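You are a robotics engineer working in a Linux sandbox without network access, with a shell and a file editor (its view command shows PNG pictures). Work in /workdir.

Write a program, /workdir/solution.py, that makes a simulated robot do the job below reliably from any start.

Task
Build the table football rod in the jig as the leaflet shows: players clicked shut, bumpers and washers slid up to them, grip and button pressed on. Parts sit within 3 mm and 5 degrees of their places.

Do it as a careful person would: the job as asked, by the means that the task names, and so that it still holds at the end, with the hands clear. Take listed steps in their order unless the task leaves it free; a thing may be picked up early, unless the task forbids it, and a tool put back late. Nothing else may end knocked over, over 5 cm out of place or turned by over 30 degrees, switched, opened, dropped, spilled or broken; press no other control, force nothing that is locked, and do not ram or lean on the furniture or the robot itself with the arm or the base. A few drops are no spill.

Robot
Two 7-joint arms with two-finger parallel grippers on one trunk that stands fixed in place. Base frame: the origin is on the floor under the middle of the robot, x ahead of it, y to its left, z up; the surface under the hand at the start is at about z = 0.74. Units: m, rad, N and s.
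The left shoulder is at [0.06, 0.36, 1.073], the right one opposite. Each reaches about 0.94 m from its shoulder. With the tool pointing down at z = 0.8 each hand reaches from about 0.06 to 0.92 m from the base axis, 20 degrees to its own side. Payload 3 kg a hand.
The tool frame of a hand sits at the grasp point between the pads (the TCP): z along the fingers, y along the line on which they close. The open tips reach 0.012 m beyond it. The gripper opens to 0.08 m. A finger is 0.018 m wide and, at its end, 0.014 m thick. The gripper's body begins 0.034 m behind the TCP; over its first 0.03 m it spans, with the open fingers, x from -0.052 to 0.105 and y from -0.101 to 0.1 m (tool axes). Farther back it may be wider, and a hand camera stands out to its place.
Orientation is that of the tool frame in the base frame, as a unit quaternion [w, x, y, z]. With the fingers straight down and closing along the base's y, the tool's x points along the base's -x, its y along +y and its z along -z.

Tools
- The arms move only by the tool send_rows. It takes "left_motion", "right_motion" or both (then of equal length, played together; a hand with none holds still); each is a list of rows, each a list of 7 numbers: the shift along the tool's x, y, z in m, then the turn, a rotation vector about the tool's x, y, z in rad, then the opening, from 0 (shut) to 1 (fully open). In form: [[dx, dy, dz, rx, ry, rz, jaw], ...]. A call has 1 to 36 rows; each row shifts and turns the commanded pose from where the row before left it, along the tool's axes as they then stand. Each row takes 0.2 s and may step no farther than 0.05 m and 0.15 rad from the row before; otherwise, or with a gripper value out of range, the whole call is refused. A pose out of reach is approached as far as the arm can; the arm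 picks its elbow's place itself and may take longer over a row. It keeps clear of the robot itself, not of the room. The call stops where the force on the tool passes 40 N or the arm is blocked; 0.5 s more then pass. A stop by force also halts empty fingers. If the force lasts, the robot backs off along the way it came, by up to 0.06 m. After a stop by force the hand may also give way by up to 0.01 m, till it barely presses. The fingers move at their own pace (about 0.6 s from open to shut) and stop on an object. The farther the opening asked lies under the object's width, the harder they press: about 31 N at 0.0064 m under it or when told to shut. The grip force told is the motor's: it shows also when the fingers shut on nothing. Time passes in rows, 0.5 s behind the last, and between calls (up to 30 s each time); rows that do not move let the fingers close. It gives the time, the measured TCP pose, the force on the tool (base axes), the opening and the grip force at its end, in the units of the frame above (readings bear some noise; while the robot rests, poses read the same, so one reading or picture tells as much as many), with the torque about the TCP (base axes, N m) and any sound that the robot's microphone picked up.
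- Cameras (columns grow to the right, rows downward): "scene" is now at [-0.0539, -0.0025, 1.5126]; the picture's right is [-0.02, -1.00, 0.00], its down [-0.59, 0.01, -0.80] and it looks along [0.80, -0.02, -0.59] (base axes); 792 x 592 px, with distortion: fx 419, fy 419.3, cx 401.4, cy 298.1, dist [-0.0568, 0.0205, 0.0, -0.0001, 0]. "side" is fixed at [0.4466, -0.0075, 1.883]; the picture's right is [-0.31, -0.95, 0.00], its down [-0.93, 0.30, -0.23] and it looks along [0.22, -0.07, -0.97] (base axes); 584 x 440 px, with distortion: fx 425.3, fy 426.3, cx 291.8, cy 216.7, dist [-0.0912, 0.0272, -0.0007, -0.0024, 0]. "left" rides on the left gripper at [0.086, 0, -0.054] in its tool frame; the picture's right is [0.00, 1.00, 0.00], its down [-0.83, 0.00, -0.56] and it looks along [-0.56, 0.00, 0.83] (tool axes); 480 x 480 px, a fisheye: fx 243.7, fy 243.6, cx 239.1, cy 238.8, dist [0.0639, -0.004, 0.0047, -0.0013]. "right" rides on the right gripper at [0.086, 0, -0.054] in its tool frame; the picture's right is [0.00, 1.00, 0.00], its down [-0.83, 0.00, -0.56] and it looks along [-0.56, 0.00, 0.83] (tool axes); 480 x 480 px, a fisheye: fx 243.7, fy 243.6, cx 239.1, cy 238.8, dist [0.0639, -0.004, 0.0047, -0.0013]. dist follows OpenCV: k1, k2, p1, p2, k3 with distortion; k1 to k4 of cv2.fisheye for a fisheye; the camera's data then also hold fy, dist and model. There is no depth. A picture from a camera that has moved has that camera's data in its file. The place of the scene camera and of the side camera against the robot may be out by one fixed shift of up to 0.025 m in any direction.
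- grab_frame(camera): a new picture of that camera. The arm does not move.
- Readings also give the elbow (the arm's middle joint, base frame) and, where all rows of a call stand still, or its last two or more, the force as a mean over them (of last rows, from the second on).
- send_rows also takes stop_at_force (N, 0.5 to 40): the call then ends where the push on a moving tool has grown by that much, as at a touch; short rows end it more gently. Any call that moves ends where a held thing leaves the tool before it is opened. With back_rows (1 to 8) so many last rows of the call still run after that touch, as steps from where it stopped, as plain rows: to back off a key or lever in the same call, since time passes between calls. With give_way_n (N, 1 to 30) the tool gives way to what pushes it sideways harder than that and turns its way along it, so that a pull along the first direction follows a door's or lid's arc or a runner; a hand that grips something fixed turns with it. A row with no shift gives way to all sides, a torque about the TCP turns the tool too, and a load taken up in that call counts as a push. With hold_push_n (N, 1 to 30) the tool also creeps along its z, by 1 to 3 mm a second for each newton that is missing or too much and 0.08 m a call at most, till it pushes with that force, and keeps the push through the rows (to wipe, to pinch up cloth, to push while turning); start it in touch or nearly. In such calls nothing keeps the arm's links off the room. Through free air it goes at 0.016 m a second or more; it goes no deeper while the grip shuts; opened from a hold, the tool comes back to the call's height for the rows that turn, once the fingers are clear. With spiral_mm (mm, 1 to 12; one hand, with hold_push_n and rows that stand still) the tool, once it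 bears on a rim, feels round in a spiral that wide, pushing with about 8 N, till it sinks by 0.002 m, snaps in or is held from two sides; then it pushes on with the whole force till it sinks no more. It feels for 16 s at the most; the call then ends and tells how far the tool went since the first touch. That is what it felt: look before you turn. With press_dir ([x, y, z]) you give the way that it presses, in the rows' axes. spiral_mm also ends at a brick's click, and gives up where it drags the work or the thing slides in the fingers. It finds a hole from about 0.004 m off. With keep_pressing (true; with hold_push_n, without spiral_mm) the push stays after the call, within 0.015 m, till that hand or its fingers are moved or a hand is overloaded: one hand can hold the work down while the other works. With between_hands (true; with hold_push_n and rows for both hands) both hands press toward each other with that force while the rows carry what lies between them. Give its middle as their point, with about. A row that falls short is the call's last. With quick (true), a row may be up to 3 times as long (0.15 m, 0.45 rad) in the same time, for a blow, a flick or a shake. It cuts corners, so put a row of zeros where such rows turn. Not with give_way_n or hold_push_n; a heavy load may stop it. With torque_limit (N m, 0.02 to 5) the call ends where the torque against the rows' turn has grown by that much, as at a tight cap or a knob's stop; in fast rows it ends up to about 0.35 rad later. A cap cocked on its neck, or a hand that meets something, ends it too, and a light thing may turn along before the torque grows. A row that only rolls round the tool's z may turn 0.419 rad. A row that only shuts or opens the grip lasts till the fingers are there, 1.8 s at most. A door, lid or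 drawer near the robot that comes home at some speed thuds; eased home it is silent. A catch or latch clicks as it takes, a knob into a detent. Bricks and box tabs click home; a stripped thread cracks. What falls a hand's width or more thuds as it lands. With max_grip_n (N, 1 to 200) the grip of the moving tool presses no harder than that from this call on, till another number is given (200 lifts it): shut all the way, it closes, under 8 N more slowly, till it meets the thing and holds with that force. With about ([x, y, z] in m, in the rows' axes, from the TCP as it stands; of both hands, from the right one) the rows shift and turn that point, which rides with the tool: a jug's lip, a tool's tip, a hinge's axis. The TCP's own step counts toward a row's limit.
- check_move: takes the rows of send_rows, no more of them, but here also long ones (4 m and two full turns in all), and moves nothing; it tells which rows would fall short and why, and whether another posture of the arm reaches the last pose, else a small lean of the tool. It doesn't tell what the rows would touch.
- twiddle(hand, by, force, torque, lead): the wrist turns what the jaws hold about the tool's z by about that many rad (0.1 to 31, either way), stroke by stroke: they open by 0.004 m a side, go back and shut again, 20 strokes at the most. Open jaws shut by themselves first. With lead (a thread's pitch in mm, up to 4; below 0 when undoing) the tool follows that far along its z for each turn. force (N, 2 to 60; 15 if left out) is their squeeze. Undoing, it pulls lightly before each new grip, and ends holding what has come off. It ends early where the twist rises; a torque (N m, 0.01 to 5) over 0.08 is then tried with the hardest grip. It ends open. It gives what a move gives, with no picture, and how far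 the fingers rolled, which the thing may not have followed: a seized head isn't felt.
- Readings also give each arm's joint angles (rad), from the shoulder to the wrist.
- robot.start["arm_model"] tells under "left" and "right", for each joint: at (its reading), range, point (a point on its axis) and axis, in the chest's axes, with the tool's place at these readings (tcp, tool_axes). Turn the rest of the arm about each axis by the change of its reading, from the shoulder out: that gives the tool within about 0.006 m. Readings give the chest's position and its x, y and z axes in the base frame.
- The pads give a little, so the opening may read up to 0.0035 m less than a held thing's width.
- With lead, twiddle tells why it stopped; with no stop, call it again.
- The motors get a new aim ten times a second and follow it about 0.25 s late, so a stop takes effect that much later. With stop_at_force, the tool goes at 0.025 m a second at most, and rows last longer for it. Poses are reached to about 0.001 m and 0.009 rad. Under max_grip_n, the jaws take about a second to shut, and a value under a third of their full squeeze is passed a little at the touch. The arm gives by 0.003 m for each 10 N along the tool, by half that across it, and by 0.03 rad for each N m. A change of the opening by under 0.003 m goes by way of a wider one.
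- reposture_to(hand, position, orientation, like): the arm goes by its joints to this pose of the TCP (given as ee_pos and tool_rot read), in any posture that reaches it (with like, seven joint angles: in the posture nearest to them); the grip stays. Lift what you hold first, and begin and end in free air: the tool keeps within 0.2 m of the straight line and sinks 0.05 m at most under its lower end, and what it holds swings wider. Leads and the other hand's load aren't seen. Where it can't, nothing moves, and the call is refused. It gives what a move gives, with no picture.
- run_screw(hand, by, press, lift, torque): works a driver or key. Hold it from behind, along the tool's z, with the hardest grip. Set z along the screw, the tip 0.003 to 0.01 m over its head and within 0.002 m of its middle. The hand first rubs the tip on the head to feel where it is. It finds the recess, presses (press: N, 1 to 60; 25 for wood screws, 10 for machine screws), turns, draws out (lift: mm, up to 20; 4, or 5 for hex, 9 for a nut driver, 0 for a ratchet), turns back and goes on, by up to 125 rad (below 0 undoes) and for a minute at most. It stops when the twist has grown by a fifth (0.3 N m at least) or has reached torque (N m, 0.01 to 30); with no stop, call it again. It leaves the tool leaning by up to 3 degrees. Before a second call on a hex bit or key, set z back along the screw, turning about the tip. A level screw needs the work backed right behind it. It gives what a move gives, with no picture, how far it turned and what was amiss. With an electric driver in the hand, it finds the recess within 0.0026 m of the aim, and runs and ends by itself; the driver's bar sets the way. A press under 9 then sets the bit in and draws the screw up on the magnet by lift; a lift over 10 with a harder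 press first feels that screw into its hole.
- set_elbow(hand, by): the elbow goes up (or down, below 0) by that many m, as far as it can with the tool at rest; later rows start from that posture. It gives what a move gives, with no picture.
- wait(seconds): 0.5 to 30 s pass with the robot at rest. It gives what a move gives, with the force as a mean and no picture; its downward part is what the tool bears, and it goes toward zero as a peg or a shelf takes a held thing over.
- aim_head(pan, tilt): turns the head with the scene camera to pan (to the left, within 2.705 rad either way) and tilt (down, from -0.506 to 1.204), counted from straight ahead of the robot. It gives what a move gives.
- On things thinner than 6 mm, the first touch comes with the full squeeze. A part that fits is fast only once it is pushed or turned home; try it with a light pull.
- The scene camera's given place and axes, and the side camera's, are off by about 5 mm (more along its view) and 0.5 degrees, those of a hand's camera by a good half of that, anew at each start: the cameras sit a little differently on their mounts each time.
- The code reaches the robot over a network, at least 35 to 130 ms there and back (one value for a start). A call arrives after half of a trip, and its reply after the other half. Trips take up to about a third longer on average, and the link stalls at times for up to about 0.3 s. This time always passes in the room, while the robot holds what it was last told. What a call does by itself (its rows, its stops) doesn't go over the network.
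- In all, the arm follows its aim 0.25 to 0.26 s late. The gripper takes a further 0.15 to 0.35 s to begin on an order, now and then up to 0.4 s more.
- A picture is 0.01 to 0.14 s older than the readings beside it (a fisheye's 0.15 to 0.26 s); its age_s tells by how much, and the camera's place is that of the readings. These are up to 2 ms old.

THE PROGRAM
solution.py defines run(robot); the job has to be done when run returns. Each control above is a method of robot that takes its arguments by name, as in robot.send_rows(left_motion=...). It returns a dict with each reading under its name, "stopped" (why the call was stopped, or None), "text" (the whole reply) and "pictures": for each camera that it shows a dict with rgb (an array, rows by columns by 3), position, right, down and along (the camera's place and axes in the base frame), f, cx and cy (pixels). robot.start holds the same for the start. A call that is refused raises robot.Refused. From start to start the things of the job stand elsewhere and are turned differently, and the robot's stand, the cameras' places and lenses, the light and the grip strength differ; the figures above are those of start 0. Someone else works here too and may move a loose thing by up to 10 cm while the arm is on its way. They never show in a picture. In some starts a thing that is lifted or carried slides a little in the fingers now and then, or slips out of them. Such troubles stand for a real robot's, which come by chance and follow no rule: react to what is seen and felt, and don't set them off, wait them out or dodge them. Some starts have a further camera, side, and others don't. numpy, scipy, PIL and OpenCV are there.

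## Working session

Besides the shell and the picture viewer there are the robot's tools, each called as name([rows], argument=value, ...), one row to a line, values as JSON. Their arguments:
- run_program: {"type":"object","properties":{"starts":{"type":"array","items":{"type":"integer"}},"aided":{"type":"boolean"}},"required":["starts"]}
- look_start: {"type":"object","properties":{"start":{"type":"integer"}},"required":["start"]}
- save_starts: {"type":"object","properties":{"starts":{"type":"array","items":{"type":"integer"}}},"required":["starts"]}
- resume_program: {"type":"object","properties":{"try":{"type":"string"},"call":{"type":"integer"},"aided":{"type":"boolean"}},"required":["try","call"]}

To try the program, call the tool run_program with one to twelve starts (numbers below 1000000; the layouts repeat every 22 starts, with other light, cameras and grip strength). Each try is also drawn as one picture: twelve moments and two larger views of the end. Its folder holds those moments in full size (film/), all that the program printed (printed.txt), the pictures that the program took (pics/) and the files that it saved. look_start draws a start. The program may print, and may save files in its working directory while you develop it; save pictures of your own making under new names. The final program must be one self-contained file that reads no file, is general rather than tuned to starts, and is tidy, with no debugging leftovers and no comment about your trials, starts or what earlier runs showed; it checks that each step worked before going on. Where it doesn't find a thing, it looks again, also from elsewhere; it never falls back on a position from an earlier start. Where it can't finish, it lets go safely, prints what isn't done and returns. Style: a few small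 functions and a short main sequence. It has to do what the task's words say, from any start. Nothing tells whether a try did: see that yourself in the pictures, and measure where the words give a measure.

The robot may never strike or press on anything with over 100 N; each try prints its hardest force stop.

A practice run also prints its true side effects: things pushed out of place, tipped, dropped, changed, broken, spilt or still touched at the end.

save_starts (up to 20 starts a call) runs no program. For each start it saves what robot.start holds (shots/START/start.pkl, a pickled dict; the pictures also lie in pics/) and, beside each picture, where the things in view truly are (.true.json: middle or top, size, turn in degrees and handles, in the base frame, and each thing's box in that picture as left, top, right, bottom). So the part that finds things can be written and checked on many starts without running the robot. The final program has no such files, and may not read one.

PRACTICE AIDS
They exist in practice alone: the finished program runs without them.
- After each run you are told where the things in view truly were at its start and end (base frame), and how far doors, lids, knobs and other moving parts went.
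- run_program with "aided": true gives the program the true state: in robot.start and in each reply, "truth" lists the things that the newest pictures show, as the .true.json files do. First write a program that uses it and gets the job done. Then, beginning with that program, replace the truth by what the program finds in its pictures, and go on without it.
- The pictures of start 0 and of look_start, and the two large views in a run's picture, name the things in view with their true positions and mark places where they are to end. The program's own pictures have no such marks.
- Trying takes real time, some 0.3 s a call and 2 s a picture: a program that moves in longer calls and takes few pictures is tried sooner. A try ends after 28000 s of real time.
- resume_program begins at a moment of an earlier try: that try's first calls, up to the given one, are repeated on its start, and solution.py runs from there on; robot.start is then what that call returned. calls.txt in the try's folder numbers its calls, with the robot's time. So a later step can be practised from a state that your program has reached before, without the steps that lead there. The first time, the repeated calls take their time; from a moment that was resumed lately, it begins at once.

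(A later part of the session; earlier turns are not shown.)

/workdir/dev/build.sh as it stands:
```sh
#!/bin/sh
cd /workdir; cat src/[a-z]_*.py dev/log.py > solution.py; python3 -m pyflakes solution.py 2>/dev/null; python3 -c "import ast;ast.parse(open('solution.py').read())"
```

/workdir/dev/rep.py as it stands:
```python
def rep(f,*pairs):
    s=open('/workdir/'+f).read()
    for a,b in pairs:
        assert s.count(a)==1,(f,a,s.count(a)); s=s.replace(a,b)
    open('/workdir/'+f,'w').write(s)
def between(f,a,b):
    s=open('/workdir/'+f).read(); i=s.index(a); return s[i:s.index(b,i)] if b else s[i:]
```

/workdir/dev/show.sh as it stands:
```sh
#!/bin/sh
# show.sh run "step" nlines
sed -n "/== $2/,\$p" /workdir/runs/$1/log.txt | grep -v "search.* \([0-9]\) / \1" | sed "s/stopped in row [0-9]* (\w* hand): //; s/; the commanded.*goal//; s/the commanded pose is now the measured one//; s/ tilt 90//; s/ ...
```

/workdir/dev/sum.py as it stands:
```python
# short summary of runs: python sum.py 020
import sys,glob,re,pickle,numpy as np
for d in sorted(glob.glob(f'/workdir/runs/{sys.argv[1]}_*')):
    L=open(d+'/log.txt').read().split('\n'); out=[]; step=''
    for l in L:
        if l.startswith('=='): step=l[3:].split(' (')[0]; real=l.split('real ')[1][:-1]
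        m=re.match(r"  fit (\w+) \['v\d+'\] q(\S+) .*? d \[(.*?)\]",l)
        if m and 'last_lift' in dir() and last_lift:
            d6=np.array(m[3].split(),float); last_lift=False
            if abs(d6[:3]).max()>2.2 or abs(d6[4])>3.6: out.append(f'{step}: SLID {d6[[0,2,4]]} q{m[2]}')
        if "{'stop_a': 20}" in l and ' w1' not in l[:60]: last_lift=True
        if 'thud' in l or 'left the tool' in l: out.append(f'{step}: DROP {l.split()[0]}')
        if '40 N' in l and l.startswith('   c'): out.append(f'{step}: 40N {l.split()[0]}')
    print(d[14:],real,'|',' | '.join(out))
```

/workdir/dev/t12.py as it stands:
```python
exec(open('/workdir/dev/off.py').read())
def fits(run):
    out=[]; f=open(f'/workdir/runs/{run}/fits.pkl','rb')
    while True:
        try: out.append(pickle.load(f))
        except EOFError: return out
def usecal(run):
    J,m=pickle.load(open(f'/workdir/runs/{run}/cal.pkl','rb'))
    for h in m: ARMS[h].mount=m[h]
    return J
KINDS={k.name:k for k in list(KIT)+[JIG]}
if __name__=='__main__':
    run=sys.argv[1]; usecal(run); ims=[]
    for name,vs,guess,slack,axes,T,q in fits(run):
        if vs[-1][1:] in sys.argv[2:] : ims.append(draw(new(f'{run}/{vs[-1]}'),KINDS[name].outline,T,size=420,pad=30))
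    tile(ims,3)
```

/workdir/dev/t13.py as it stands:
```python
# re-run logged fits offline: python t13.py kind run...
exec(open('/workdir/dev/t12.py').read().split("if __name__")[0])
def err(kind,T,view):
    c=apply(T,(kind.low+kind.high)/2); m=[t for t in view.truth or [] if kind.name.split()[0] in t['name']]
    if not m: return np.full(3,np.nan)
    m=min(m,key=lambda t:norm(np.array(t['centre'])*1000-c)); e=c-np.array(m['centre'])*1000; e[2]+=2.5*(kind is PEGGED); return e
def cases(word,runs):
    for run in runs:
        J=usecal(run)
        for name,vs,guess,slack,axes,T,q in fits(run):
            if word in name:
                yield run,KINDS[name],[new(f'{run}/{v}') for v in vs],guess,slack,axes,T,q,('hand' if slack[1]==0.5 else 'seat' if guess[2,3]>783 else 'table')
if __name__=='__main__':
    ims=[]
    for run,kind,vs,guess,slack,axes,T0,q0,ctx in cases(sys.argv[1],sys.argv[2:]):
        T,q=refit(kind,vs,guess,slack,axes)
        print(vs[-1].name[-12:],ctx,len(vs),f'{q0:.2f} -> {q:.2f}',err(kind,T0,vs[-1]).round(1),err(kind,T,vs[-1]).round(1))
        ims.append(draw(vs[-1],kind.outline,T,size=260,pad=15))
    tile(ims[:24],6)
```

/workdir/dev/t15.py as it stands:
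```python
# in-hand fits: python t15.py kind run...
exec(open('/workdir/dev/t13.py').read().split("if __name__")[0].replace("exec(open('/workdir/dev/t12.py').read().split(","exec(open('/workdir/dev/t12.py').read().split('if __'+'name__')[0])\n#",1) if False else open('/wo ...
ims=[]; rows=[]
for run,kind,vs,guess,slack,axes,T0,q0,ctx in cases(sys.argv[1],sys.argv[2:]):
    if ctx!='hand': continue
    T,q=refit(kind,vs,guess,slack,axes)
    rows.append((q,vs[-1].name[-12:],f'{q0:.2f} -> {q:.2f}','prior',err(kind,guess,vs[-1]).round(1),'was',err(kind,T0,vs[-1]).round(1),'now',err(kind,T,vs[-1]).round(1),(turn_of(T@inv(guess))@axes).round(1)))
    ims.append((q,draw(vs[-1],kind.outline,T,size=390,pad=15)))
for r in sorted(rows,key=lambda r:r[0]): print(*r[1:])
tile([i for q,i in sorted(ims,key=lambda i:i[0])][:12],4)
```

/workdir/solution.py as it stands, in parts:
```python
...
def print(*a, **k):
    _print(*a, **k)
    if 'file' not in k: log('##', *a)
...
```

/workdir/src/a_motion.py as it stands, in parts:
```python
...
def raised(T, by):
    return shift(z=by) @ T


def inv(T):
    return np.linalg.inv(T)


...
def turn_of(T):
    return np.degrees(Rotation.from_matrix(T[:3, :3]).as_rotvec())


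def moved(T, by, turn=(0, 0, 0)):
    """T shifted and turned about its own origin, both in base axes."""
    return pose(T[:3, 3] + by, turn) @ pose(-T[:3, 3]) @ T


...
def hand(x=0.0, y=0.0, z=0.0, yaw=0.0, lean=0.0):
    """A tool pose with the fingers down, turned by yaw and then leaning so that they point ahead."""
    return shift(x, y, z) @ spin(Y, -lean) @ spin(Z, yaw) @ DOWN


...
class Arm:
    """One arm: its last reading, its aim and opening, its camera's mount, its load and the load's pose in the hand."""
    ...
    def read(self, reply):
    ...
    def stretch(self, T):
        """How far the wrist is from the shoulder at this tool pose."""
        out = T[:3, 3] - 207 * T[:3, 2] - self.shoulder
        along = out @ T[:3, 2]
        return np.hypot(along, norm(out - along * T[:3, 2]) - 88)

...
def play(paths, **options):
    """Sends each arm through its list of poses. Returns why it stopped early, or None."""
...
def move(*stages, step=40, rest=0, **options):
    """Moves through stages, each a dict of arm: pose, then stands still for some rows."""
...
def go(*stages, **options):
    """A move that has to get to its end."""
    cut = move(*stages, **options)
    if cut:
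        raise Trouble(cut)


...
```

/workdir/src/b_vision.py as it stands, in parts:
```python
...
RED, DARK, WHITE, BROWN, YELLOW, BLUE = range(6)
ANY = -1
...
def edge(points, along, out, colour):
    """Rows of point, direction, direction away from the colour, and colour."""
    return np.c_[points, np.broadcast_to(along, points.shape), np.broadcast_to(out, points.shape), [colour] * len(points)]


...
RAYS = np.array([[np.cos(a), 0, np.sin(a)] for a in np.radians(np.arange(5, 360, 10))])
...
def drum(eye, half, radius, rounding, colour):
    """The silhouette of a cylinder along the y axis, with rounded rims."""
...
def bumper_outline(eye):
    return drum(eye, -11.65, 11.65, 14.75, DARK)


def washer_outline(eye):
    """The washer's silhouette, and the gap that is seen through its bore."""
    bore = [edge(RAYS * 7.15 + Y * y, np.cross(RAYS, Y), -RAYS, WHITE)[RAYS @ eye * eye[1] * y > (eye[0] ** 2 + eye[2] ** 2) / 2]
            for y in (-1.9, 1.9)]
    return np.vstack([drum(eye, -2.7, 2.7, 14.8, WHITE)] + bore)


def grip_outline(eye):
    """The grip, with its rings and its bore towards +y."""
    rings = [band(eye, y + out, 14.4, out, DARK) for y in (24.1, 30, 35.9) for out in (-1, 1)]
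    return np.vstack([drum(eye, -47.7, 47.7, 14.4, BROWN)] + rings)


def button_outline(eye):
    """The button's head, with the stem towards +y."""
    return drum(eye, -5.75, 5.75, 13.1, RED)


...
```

```bash
cd /workdir && cat > /tmp/e.py <<'E'
exec(open('dev/rep.py').read())
rep('src/b_vision.py',
("drum(eye, -11.65, 11.65, 14.75, DARK)","drum(eye, 12, 15, 1.5, DARK)"),
("edge(RAYS * 7.15 + Y * y, np.cross(RAYS, Y), -RAYS, WHITE)","edge(RAYS * 7.6 + Y * y, np.cross(RAYS, Y), -RAYS, ANY)"),
("for y in (-1.9, 1.9)]","for y in (-2, 2)]"),
("drum(eye, -2.7, 2.7, 14.8, WHITE)","drum(eye, 3.5, 15, 1.5, ANY)"),
("drum(eye, -47.7, 47.7, 14.4, BROWN)","drum(eye, 48, 14.5, 1, BROWN)"),
("drum(eye, -5.75, 5.75, 13.1, RED)","drum(eye, 6, 13.3, 1.5, RED)"))
E
python /tmp/e.py; (python dev/t16.py button "5.75,13.1,0.01,RED" "6,13.3,1.5,RED" "6,13.5,1.5,RED" "6,13,1.5,RED" "6,13,1,RED" "6,13.3,2,RED" > /tmp/o1.txt &  python dev/t15.py grip 020_start0 020_start3 020_start4 020_start5 020_start6 020_start8 020_start9 020_start14 ; wait; cat /tmp/o1.txt)
```

```text
_start3/v083 0.80 -> 0.79 prior [ 0.3 -0.9 -1.3] was [ 0.2 -0.1 -0.3] now [ 0.2  0.  -0.5] [-0.  -0.7  0.4]
_start9/v091 0.77 -> 0.80 prior [ 0.6 -0.1 -0.8] was [ 0.3  0.5 -0.6] now [ 0.3  0.6 -0.8] [0.  0.  0.5]
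_start5/v116 0.78 -> 0.81 prior [-0.3 -1.2 -0.7] was [-0.   0.2 -1.3] now [-0.   0.3 -1.5] [ 0.  -0.8 -0.7]
_start8/v084 0.84 -> 0.84 prior [-0.1 -1.4 -0.5] was [-0.3  0.1 -0.5] now [-0.4  0.2 -0.7] [0.  0.6 0.8]
_start4/v109 0.84 -> 0.86 prior [ 0.6 -1.2  0.7] was [0.1 0.1 0.4] now [0.1 0.2 0.2] [0.  0.2 0.8]
_start0/v093 0.87 -> 0.87 prior [ 0.7  0.  -1.5] was [ 0.5  0.4 -0.9] now [ 0.5  0.6 -1.1] [0.  0.4 0.6]
_start6/v080 0.89 -> 0.89 prior [ 0.2 -1.  -1. ] was [-0.2  0.3 -1.1] now [-0.2  0.4 -1.3] [-0.   0.2  0.9]
start14/v106 0.88 -> 0.89 prior [ 0.6 -2.  -0.9] was [ 0.5 -0.3 -0.7] now [ 0.5 -0.2 -0.9] [ 0. -1.  0.]
5.75,13.1,0.01,RED
     hand1 8 q 0.59 0.55 mean [-0.1  0.   0.8 -0. ] sd [0.3 0.8 0.7 0.4]
     seat2 3 q 0.83 0.8 mean [-0.1  0.5 -0.2  0. ] sd [0.2 0.3 0.  0. ]
     table1 11 q 0.79 0.75 mean [ 0.2  2.  -2.1 -0. ] sd [0.3 0.5 0.6 0. ]
     table2 12 q 0.76 0.7 mean [ 0.2  1.4 -1.  -0. ] sd [0.2 0.3 0.4 0. ]
6,13.3,1.5,RED
     hand1 8 q 0.61 0.57 mean [-0.2 -0.6  0.9  0.2] sd [0.3 0.4 0.4 0.2]
     seat2 3 q 0.83 0.82 mean [-0.2  0.   0.1 -0. ] sd [0.2 0.2 0.  0. ]
     table1 11 q 0.81 0.77 mean [ 0.2  2.  -1.8  0. ] sd [0.3 0.4 0.5 0. ]
     table2 12 q 0.79 0.75 mean [ 0.2  1.2 -0.7 -0. ] sd [0.2 0.3 0.3 0. ]
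6,13.5,1.5,RED
     hand1 8 q 0.6 0.55 mean [-0.1  0.3  0.4  0.1] sd [0.3 0.5 0.4 0.3]
     seat2 3 q 0.85 0.83 mean [-0.1  0.4 -0.1 -0. ] sd [0.2 0.2 0.  0. ]
     table1 11 q 0.8 0.77 mean [ 0.2  3.3 -3.6  0. ] sd [0.3 0.4 0.5 0. ]
     table2 12 q 0.77 0.68 mean [ 0.2  2.1 -1.6 -0. ] sd [0.2 0.3 0.2 0. ]
6,13,1.5,RED
     hand1 8 q 0.62 0.59 mean [-0.2 -2.2  2.   0.2] sd [0.3 0.3 0.4 0.2]
     seat2 3 q 0.7 0.65 mean [-0.3 -0.4  0.3 -0. ] sd [0.2 0.3 0.1 0. ]
     table1 11 q 0.8 0.77 mean [0.2 0.1 0.8 0. ] sd [0.3 0.4 0.5 0. ]
     table2 12 q 0.77 0.75 mean [ 0.1  0.1  0.6 -0. ] sd [0.2 0.3 0.4 0. ]
6,13,1,RED
     hand1 8 q 0.61 0.57 mean [-0.2 -1.3  1.5  0. ] sd [0.3 0.3 0.5 0.3]
     seat2 3 q 0.8 0.75 mean [-0.2 -0.2  0.3 -0. ] sd [0.2 0.3 0.  0. ]
     table1 11 q 0.79 0.75 mean [ 0.2  0.5  0.1 -0. ] sd [0.3 0.4 0.5 0. ]
     table2 12 q 0.77 0.75 mean [ 0.2  0.3  0.2 -0. ] sd [0.2 0.3 0.4 0. ]
6,13.3,2,RED
     hand1 8 q 0.63 0.6 mean [-0.2 -1.4  1.4  0.5] sd [0.3 0.4 0.4 0.2]
     seat2 3 q 0.75 0.68 mean [-0.2 -0.3  0.2 -0. ] sd [0.2 0.3 0.1 0. ]
     table1 11 q 0.79 0.76 mean [ 0.2  1.7 -1.2  0. ] sd [0.3 0.3 0.6 0. ]
     table2 12 q 0.77 0.74 mean [ 0.1  1.  -0.3 -0. ] sd [0.3 0.3 0.4 0. ]
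```

```bash
cd /workdir && sh dev/show.sh 020_start14 "left bumper" 44 200; python dev/sum.py 020 | cut -c1-200 | head -40
```

```text
== left bumper (call 330, real 931s)
 fit bumper [v077] q0.88 [638.7 -46.3 760.7] d [-0.2 -1.4 -1.3 -0.1 0. -0.6] err [-0.3 -1.3 -2.3] 
 fit bumper [v077, v078] q0.85 [638.6 -45.5 761.9] d [-0. 0.8 1.2 -0.1 0. 0.3] err [-0.4 -0.5 -1.1] 
 hop left last cost 3.1 open 46 [638. -43. 767. -0. -5. 0. -90.] -> [809. 22. 797. 0. -14. 0. -90.]
 c340 t578 l [635.7 -42.4 767.3] w45.3 F [0.3 0.6 0.4] {stop_a: 6} 
 c343 t583 l [639.5 -42.4 791.4] w28.6 F [1. -0.2 -0.7] {stop_a: 20} 
 fit bumper [v079] q0.69 [808.5 134.9 791.3] d [0.1 -0. -1.4 -0. 0.5 -0.2] err [0.5 -1.1 -0.7] 
 c349 t592 l [809.7 129.5 797.8] w28.6 F [0.1 0.3 -0.3] {stop_a: 5} STOP 
 c350 t601 l [808.9 57.7 796.1] w28.6 F [-0.5 -0.1 -0.9] {hold_p: 6, spiral: 5} 
 c351 t603 l [808.7 21.9 796.3] w28.6 F [-0.2 0. -1.6] {stop_a: 5} 
 got 121.0 of 121.0
 fit bumper [v080, v081] q0.73 [809.4 20.6 792.3] d [-0.6 1.2 0.1 -0. 0. -0.6] err [-0.6 -0.4 0.3] 
 c360 t616 l [805.6 48.6 795.4] w19.5 F [2.5 -1.1 1.6] {stop_a: 5} 
 c361 t617 l [805.8 46.3 795. ] w19.1 F [0.9 -0.1 0.1] {stop_a: 5} STOP 
 fit bumper [v082, v083] q0.78 [808.9 21. 792.1] d [-1.1 1.6 -0. -0. -0. 0.1] err [-0.1 -0. 0.1] 
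 c373 t633 l [809. 48.6 812.3] w19.0 F [0.1 0. 0.3] {stop_a: 5} STOP 
## left bumper: the force on the tool changed by as much as was asked; the commanded pose now lies on the rows line, as far along as the tool got
 state2
 fit bumper [v088, v089] q0.76 [809.5 20.7 792.2] d [-0.5 1.3 0. -0. -0. -0.1] err [-0.5 -0.3 0.2] 
 c391 t661 l [808.6 50.3 797.5] w19.2 F [0.5 1. 0.3] {stop_a: 5} 
 c392 t663 l [807.7 42. 796.5] w19.2 F [-0.4 -0.5 0. ] {stop_a: 5} 
 fit bumper [v090, v091] q0.75 [810.5 19.5 792.2] d [0.5 0.1 0. -0. 0. -0.3] err [-0.5 0.5 0.2] 
== right washer (call 402, real 1095s)
 fit washer [v092] q0.88 [641.6 -366.6 763.7] d [-0.3 -0.8 1.1 0. -0. 0.4] err [-0.4 -0.6 0.7] 
 fit washer [v092, v093] q0.85 [641.6 -366.2 763.1] d [0. 0.3 -0.5 -0.1 -0. -0. ] err [-0.4 -0.2 0.1] 
 hop right last cost 0.2 open 46 [641. -371. 768. -0. -5. 0. 90.] -> [810. -399. 797. -0. 0. 0. 90.]
 c411 t688 r [640. -370.8 766.4] w46.0 F [0.4 -0.5 -0.2] {stop_a: 6} 
 c413 t691 r [641.7 -371.2 768.4] w28.4 F [0.2 -0.6 0. ] {} the force on the tool passed its limit at 40 N (the readings are from after the stop); 
 c414 t692 r [641.2 -371.5 793.5] w28.4 F [-1.1 0.1 -0.2] {stop_a: 20} 
 fit washer [v094] q0.46 [812.7 -561.2 791.9] d [-1.3 -0. -0.3 0. 3.2 0.4] err [-0.3 0.8 -1.1] 
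 c421 t706 r [807.9 -455.9 796.8] w28.4 F [2.2 0.5 -0.3] {stop_a: 5} STOP 
 c422 t730 r [810.7 -400. 796.2] w28.4 F [2.9 -6.1 2.9] {hold_p: 6, spiral: 5} 
 got 167.7 of 167.0
 fit washer [v095, v096] q0.64 [811.6 -395.3 792.2] d [1.2 -1.2 0.1 -0. 0. -1.1] err [-0.4 -0.3 0.2] tilt 91
 c431 t742 r [810.1 -414.2 796.3] w18.7 F [0.2 -0.1 0.6] {stop_a: 5} 
 c432 t743 r [809.4 -406.4 796.4] w18.7 F [0.2 0. -0.4] {stop_a: 5} 
 fit washer [v097, v098] q0.64 [811.1 -394.5 792.3] d [0.8 -0.4 0.2 -0.2 -0. 0.1] err [0.1 -0.5 0.3] 
== left washer (call 441, real 1260s)
 fit washer [v099] q0.75 [641.3 8.6 765.8] d [-0.4 2.4 2. -0.1 0. 0.5] err [0.3 2.6 2.8] 
 fit washer [v099, v100] q0.64 [641.7 6.3 762.7] d [0.4 -2.3 -3.1 0. 0. 2.8] err [0.7 0.3 -0.3] 
 hop left last cost 2.5 open 46 [641. 11. 768. 0. -5. 0. -88.] -> [808. 40. 797. 0. -20. 0. -90.]
 c449 t767 l [640.8 10.2 768.8] w46.0 F [-0.1 0.4 1. ] {stop_a: 6} 
 c452 t772 l [641.5 10.7 792.5] w28.7 F [0.7 0.3 -0.5] {stop_a: 20} 
 fit washer [v101] q0.40 [809.7 130.3 789.3] d [0.1 -0. -1.6 -0. 2.4 -0.1] err [-0.3 0.3 0.3] 
020_start0 1337s | left washer: SLID [ 1.1 -3.1  3.7] q0.53 | button: SLID [ 2.2 -3.1  0.9] q0.57
020_start14 1520s | right washer: 40N c413 | button: SLID [ 0.1 -2.5  0.3] q0.59
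020_start3 1202s | 
020_start4 1409s | left striped shell: SLID [ 8.8 -0.2  3.7] q0.41 | right washer: SLID [-1.8  4.4  3.3] q0.47 | left washer: SLID [0.2 3.6 2.6] q0.39 | button: SLID [-2.6  2.  -0. ] q0.64
020_start5 1408s | right washer: 40N c412 | right washer: SLID [ 0.3 -2.4  5.1] q0.43
020_start6 1024s | right washer: SLID [-0.7 -1.8  4.1] q0.64
020_start8 1156s | 
020_start9 1537s | button: SLID [ 1.6 -2.9 -0. ] q0.52
```

```bash
cd /workdir && cat src/a_motion.py > solution.py && cat >> solution.py <<'E'
np.set_printoptions(precision=1, suppress=True, linewidth=200)
def run(robot):
    R, L = Arm(robot, 'right'), Arm(robot, 'left')
    def e(a): return np.r_[(a.pose - a.aim)[:3, 3], turn_of(a.pose @ inv(a.aim))]
    def still(a, n): play({a: [a.aim] * n})
    go({R: hand(470, -460, 1000), L: hand(470, 460, 1000)})
    for a, A, B in ((L, hand(641, 10, 880, -90, 5), hand(808, 48, 880, -90, 20)), (L, hand(641, 60, 880, -90, 5), hand(810, 190, 880, -90, 0)), (R, hand(641, -371, 880, 90, 5), hand(810, -565, 880, 90, 0))):
        print('---', a.name, B[:3, 3], 'stretch', round(a.stretch(B)))
        go({a: A}, rest=1); print('A     ', e(a))
        go({a: raised(A, 30)}, {a: raised(B, 30)}, {a: B}, rest=1); print('B     ', e(a), np.round(a.reply[a.name + '_joint angles'], 2).tolist())
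        for n in 1, 5, 15:
            still(a, n); print('wait', n, e(a))
        for d, step in ((-25 * Z, 5), (-8 * Y * a.side, 1.2), (-8 * Y * a.side, 1.2), (-30 * Y * a.side, 4), (25 * Z, 10), (20 * Y * a.side, 10), (-25 * Z, 5), (X, 1), (X, 1), (-X, 1), (-X, 1)):
            move({a: moved(a.aim, d)}, step=step, stop_at_force=5); r = e(a)
            still(a, 5); print(d, r, e(a))
        go({a: hand(470, 460 * a.side, 1000)})
E
```

```text
(no output)
```

run_program(starts=[14], aided=true)

```text
start 14: the program ran to its end; ended at 165 s after 85 calls; force stops 0; side effects: none; picture: runs/021_start14/film.png
truly, at the start (base frame, m): steel rod middle [0.905, -0.18, 0.777], turned 90.0 degrees; pegged player shell middle [0.871, 0.162, 0.749], turned -65.0 degrees; pegged player shell middle [0.67, 0.215, 0.749], turned -101.0 degrees; pegged player shell middle [0.68, 0.113, 0.749], turned -81.0 degrees; rubber bumper middle [0.639, -0.045, 0.763], turned 0.0 degrees; nylon washer middle [0.641, 0.006, 0.763], turned -180.0 degrees; rubber bumper middle [0.639, -0.315, 0.763], turned 0.0 degrees; nylon washer middle [0.642, -0.366, 0.763], turned -180.0 degrees; striped player shell middle [0.682, -0.612, 0.746], turned -94.0 degrees; striped player shell middle [0.687, -0.49, 0.746], turned -137.0 degrees; striped player shell middle [0.832, -0.498, 0.746], turned -171.0 degrees; wooden grip middle [0.641, -0.15, 0.762], turned 180.0 degrees; end button middle [0.641, -0.249, 0.761], turned 134.0 degrees
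truly, at the end (base frame, m): steel rod middle [0.905, -0.18, 0.777], turned 90.0 degrees; pegged player shell middle [0.871, 0.162, 0.749], turned -65.0 degrees; pegged player shell middle [0.67, 0.215, 0.749], turned -101.0 degrees; pegged player shell middle [0.68, 0.113, 0.749], turned -81.0 degrees; rubber bumper middle [0.639, -0.045, 0.763], turned 0.0 degrees; nylon washer middle [0.641, 0.006, 0.763], turned -180.0 degrees; rubber bumper middle [0.639, -0.315, 0.763], turned 0.0 degrees; nylon washer middle [0.642, -0.366, 0.763], turned -180.0 degrees; striped player shell middle [0.682, -0.612, 0.746], turned -94.0 degrees; striped player shell middle [0.687, -0.49, 0.746], turned -137.0 degrees; striped player shell middle [0.832, -0.498, 0.746], turned -171.0 degrees; wooden grip middle [0.641, -0.15, 0.762], turned 180.0 degrees; end button middle [0.641, -0.249, 0.761], turned 134.0 degrees; floor fan vanes middle [0.45, 0.714, 0.99], turned to 0.0 degrees (shut 0.0, open 180.0)
truly, parts that move: floor fan vanes turns from 0 (shut) to 180 (open) degrees: 0 at the start, 0 to 0 on the way, 0 at the end
. 0. 0.] [ 0.1  1.3 -0.2  0.  -0.   0. ] [ 0.1  1.3 -0.3  0.  -0.   0. ]
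[-1. -0. -0.] [-0.2  0.6 -0.2  0.  -0.  -0. ] [-0.2  0.6 -0.2  0.  -0.  -0. ]
[-1. -0. -0.] [ 0.8  0.6 -0.3  0.  -0.  -0. ] [ 0.8  0.6 -0.2  0.  -0.  -0. ]
--- left [810. 190. 880.] stretch 681
A      [1.  2.5 1.7 0.1 0.1 0.1]
B      [-0.3  0.7  3.9  0.2  0.  -0. ] [0.3, 0.93, -0.13, 1.13, 0.12, 1.09, -1.4]
wait 1 [-0.3  0.7  4.1  0.2  0.  -0. ]
wait 5 [-0.4  0.7  4.   0.2  0.  -0. ]
wait 15 [-0.4  0.7  4.1  0.2  0.  -0. ]
[ -0.  -0. -25.] [-0.2 -0.2 -0.3  0.2  0.  -0. ] [-0.1 -0.2  0.   0.2  0.  -0. ]
[-0. -8. -0.] [-0.5  0.7  1.2  0.2  0.  -0. ] [-0.5  0.7  1.2  0.2  0.  -0. ]
[-0. -8. -0.] [-0.3  1.4 -0.2  0.2  0.  -0. ] [-0.3  1.5 -0.2  0.2  0.  -0. ]
[ -0. -30.  -0.] [-0.2  1.4  0.4  0.2  0.  -0. ] [-0.3  1.5  0.4  0.2  0.  -0. ]
[ 0.  0. 25.] [ 0.5  0.9 -0.4  0.2  0.  -0. ] [ 0.5  0.8 -0.5  0.2  0.  -0. ]
[ 0. 20.  0.] [ 1.5  0.9 -1.6  0.2  0.  -0. ] [ 1.5  0.8 -1.6  0.2  0.  -0. ]
[ -0.  -0. -25.] [-0.6  0.1 -0.5  0.2  0.  -0. ] [-0.6  0.1 -0.4  0.2  0.  -0. ]
[1. 0. 0.] [-0.7  0.  -0.8  0.2  0.  -0. ] [-0.6  0.  -0.7  0.2  0.  -0. ]
[1. 0. 0.] [-0.4  0.7  0.8  0.2  0.  -0. ] [-0.4  0.7  0.8  0.2  0.  -0. ]
[-1. -0. -0.] [ 0.4  0.8 -0.8  0.2  0.  -0. ] [ 0.4  0.8 -0.8  0.2  0.  -0. ]
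[-1. -0. -0.] [ 0.5  1.  -0.7  0.2  0.  -0. ] [ 0.5  1.  -0.7  0.2  0.  -0. ]
--- right [ 810. -565.  880.] stretch 690
A      [-0.5 -0.6  0.1  0.1  0.1 -0.1]
B      [ 0.2  0.5 -1.  -0.   0.2  0. ] [-0.24, 0.98, -0.04, 1.04, 0.04, 1.12, -1.85]
wait 1 [ 0.1  0.6 -1.  -0.   0.2  0. ]
wait 5 [ 0.1  0.6 -1.  -0.   0.2  0. ]
wait 15 [ 0.1  0.6 -1.  -0.   0.2  0. ]
[ -0.  -0. -25.] [-1.8 -1.7  0.5 -0.   0.2  0. ] [-1.7 -1.7  0.5 -0.   0.2  0. ]
[0. 8. 0.] [-0.5 -1.5  0.2 -0.   0.2  0. ] [-0.5 -1.6  0.2 -0.   0.2  0. ]
[0. 8. 0.] [-1.1 -2.2  0.6 -0.   0.2  0. ] [-1.1 -2.2  0.6 -0.   0.2  0. ]
[ 0. 30.  0.] [ 0.9 -1.9  0.  -0.   0.2  0. ] [ 0.8 -2.   0.  -0.   0.2  0. ]
[ 0.  0. 25.] [-0.4 -1.3  0.8 -0.   0.2  0. ] [-0.4 -1.2  0.6 -0.   0.2  0. ]
[ -0. -20.  -0.] [-0.3 -0.3  0.5 -0.   0.2  0. ] [-0.3 -0.3  0.4 -0.   0.2  0. ]
[ -0.  -0. -25.] [-1.7 -1.3  0.  -0.   0.2  0. ] [-1.6 -1.3  0.2 -0.   0.2  0. ]
[1. 0. 0.] [-1.5 -1.7  0.4 -0.   0.2  0. ] [-1.5 -1.7  0.4 -0.   0.2  0. ]
[1. 0. 0.] [-2.5 -1.7  0.4 -0.   0.2  0. ] [-2.5 -1.7  0.4 -0.   0.2  0. ]
[-1. -0. -0.] [-1.5 -1.7  0.4 -0.   0.2  0. ] [-1.5 -1.7  0.4 -0.   0.2  0. ]
[-1. -0. -0.] [-0.5 -1.6 -0.7 -0.   0.2  0. ] [-0.5 -1.6 -0.7 -0.   0.2  0. ]
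```

```bash
cd /workdir && head -18 runs/021_start14/printed.txt; sh dev/build.sh
```

```text
--- left [808.  48. 880.] stretch 662
A      [ 0.7 -3.1 -0.3 -0.1  0.1  0.2]
B      [ 0.3 -0.7  0.7  0.  -0.  -0. ] [0.52, 0.92, -0.15, 1.27, -0.05, 0.65, -1.09]
wait 1 [ 0.2 -0.7  0.8  0.  -0.  -0. ]
wait 5 [ 0.3 -0.7  0.8  0.  -0.  -0. ]
wait 15 [ 0.2 -0.7  0.8  0.  -0.  -0. ]
[ -0.  -0. -25.] [-1.1 -0.7  0.9  0.  -0.  -0. ] [-1.1 -0.6  0.9  0.  -0.  -0. ]
[-0. -8. -0.] [-0.6  1.1  0.3  0.  -0.  -0. ] [-0.5  1.1  0.4  0.  -0.  -0. ]
[-0. -8. -0.] [ 0.1  0.7  0.6  0.  -0.  -0. ] [ 0.1  0.8  0.6  0.  -0.  -0. ]
[ -0. -30.  -0.] [-1.   1.4  0.5  0.  -0.  -0. ] [-1.   1.4  0.6  0.  -0.  -0. ]
[ 0.  0. 25.] [ 1.1 -0.1  0.1  0.  -0.  -0. ] [ 1.1 -0.1  0.2  0.  -0.  -0. ]
[ 0. 20.  0.] [ 0.9  0.2  0.4  0.  -0.  -0. ] [ 0.8  0.2  0.4  0.  -0.  -0. ]
[ -0.  -0. -25.] [ 1.1  0.4  0.1  0.  -0.   0. ] [ 1.1  0.3  0.3  0.  -0.   0. ]
[1. 0. 0.] [ 0.3  1.5  0.   0.  -0.   0. ] [ 0.2  1.4  0.   0.  -0.   0. ]
[1. 0. 0.] [ 0.1  1.3 -0.2  0.  -0.   0. ] [ 0.1  1.3 -0.3  0.  -0.   0. ]
[-1. -0. -0.] [-0.2  0.6 -0.2  0.  -0.  -0. ] [-0.2  0.6 -0.2  0.  -0.  -0. ]
[-1. -0. -0.] [ 0.8  0.6 -0.3  0.  -0.  -0. ] [ 0.8  0.6 -0.2  0.  -0.  -0. ]
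--- left [810. 190. 880.] stretch 681
```

```bash
cd /workdir
sh dev/show.sh 020_start14 "rod (" 16 200;  sh dev/show.sh 020_start9 "rod (" 30 200; for r in runs/020_start*; do grep -h "gap" $r/log.txt | awk '{printf "%s ", $2}'; echo; done; grep -h "spiral.: 3" runs/020*/log.txt | cut -c1-200
```

```text
== rod (call 173, real 578s)
 fit rod [v044] q0.94 [905.1 -490.8 777.7] d [-0.8 -0.4 2.7 -0.1 -0. -0. ] err [-0.2 -0.8 0.3] 
 fit rod [v044, v045] q0.97 [905.2 -490.8 777.3] d [0.1 0.1 -0.5 -0. 0. 0. ] err [-0.1 -0.8 0.2] 
 hop right last cost 0.0 open 50 [686. -613. 753. -0. -0. 0. -4.] -> [791. -180. 806. -0. 0. 0. 0.]
 c182 t335 r [903.9 -465.7 794.7] w30.1 F [-1.2 -0.6 -0.6] {stop_a: 6} STOP 
 c182 t335 l [906.2 138.2 797.9] w29.8 F [-0.6 0.2 -1. ] {stop_a: 6} STOP 
## rod: the fingers met something on the way to the rod
 state1
 fit rod [v050] q0.96 [904.5 -490.9 778. ] d [-0.7 -0.1 0.7 -0. -0. -0. ] err [-0.8 -0.9 0.8] 
 fit rod [v050, v051] q0.97 [904.6 -490.7 777.3] d [0.1 0.2 -0.7 0.1 0. -0. ] err [-0.6 -0.7 0.6] 
 hop right last cost 0.0 open 50 [686. -613. 753. -0. -0. 0. -4.] -> [791. -180. 806. -0. 0. 0. 0.]
 c199 t362 r [904. -466.5 778.3] w30.7 F [0.4 0.1 -0.3] {stop_a: 6} 
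 c199 t362 l [902.8 138.9 778.9] w30.0 F [-0.8 0.1 -0.5] {stop_a: 6} 
 c204 t369 r [904.2 -465.4 804.1] w13.5 F [-0.6 0.7 -1.8] {stop_a: 20} 
 c204 t369 l [902.9 138.4 803.9] w13.6 F [-0.5 -1.3 -2.2] {stop_a: 20} 
 fit rod [v052] q0.94 [810.2 -525.7 818.2] d [0.8 -0.2 -0.2 -0. 0.6 -0.2] err [0.7 -1.7 -1.5] 
== rod (call 135, real 417s)
 fit rod [v035] q0.96 [905.2 -240.3 776.3] d [-2. 0.6 1. 0. -0. 0. ] err [0.2 -0.3 -0.5] 
 fit rod [v035, v036] q0.96 [905. -240.3 776.4] d [-0.1 0. 0.1 0.1 -0. 0. ] err [0.1 -0.3 -0.2] 
 hop left last cost 1.4 open 50 [576. -100. 753. -0. -0. 0. -90.] -> [791. 70. 806. 0. 0. -0. -0.]
 c144 t264 r [903.4 -214.5 777.8] w29.9 F [-1.1 -0.6 -0.1] {stop_a: 6} 
 c144 t264 l [905.9 388.7 777.5] w30.7 F [0.4 1. 0.1] {stop_a: 6} 
 c149 t271 r [904.9 -215.3 803. ] w13.9 F [-0.1 0.8 -1.6] {stop_a: 20} 
 c149 t271 l [903.6 388.4 804.2] w13.7 F [0.3 -0.2 -2.4] {stop_a: 20} 
 fit rod [v037] q0.96 [808.8 -276. 818.2] d [1.2 -0.1 -0.8 0. 0.7 0.2] err [1.8 -2. -1.1] 
 c156 t281 r [809.6 -249.1 794.3] w13.9 F [0.3 -1.2 0.7] {stop_a: 6} STOP 
 c156 t281 l [809.8 354.8 793.9] w13.7 F [-0.3 -0.6 -0.5] {stop_a: 6} STOP 
 gap 3.4
## rod: the pegs have not found the holes in the rod
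 state0
 c160 t287 r [905.2 -214.7 780.9] w13.9 F [-1.8 -0.1 0. ] {stop_a: 5} STOP 
 c160 t287 l [904.6 389.2 779.8] w13.6 F [0. 0.4 -0.5] {stop_a: 5} STOP 
 gap 2.9
 fit rod [v042] q0.96 [905.9 -239.4 776.5] d [0.8 0.9 0.1 0. -0. 0. ] err [0.9 -0.4 -0.5] 
 fit rod [v042, v043] q0.95 [905.7 -239.4 776.6] d [-0.2 0. 0.1 0.1 -0. 0. ] err [0.7 -0.4 -0. ] 
 hop left last cost 1.4 open 50 [576. -100. 753. -0. -0. 0. -90.] -> [791. 70. 806. 0. 0. -0. -0.]
 c177 t313 r [903.8 -213.7 778.3] w29.5 F [0.2 0.2 0. ] {stop_a: 6} 
 c177 t313 l [906. 389.8 777.9] w29.5 F [-0.4 -0.1 -0.4] {stop_a: 6} 
 c180 t318 r [905.8 -214.6 803.3] w13.3 F [-0.4 0.5 -2.1] {stop_a: 20} 
 c180 t318 l [904.4 390. 803.9] w13.5 F [0.3 -0.5 -1.4] {stop_a: 20} 
 fit rod [v044] q0.96 [808.9 -275.3 818.2] d [0.9 -0.1 -1. 0. 0.4 0. ] err [1.8 -1.3 -2.2] 
 c187 t327 r [810. -249. 793.8] w13.3 F [0.9 0. -0.1] {stop_a: 6} STOP 
 c187 t327 l [809.6 355.6 794.9] w13.5 F [-0.6 1.3 0.8] {stop_a: 6} STOP 
 gap -0.6
 fit rod [v045, v046] q0.96 [810.2 -273.7 792.6] d [0.2 1.3 -0.3 0. -0. 0. ] err [0.2 -0.7 -0.4] 
== right striped shell (call 192, real 613s)
-0.1 -0.4 0.2 -0.4 0.1 -0.0 0.0 0.1 -0.0 0.1 -0.1 
0.0 -0.3 0.0 -0.4 -0.2 -0.4 2.0 0.3 1.1 -0.2 
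1.3 0.9 0.5 0.0 0.2 -0.4 1.0 0.4 0.0 
-0.4 -0.2 -0.4 -0.1 -0.8 -0.3 0.1 -0.0 1.0 0.2 0.1 0.0 -0.2 
0.3 0.6 0.1 1.5 -0.2 0.4 0.0 -0.0 0.0 0.2 -0.2 0.3 0.3 -0.0 
-0.4 -0.2 1.6 0.1 -1.6 -0.5 -0.6 -1.0 
-0.6 -0.4 -0.8 3.1 -0.4 -0.3 0.3 -0.2 -0.1 -0.2 
-0.1 0.6 3.0 0.3 -0.2 3.4 2.9 -0.6 -0.1 0.0 0.2 0.2 
   c261 t454 r [ 791.6 -178.6  805.7] w33.4 F [-0.2 -0.6  0.2] {'hold_p': 10, 'spiral': 3} stopped in row 3 (right hand): it sank and bears again, or is held from two sides; the commanded pose is now 
   c115 t220 r [ 798.9 -128.9  792.5] w33.5 F [-0.9 -1.2  1.8] {'hold_p': 4, 'spiral': 3} stopped in row 3 (right hand): it sank and bears again, or is held from two sides; the commanded pose is now t
   c83 t172 l [797.6  70.1 793.6] w33.5 F [0.6 0.4 0.8] {'hold_p': 4, 'spiral': 3} stopped in row 3 (left hand): it sank and bears again, or is held from two sides; the commanded pose is now the measu
```

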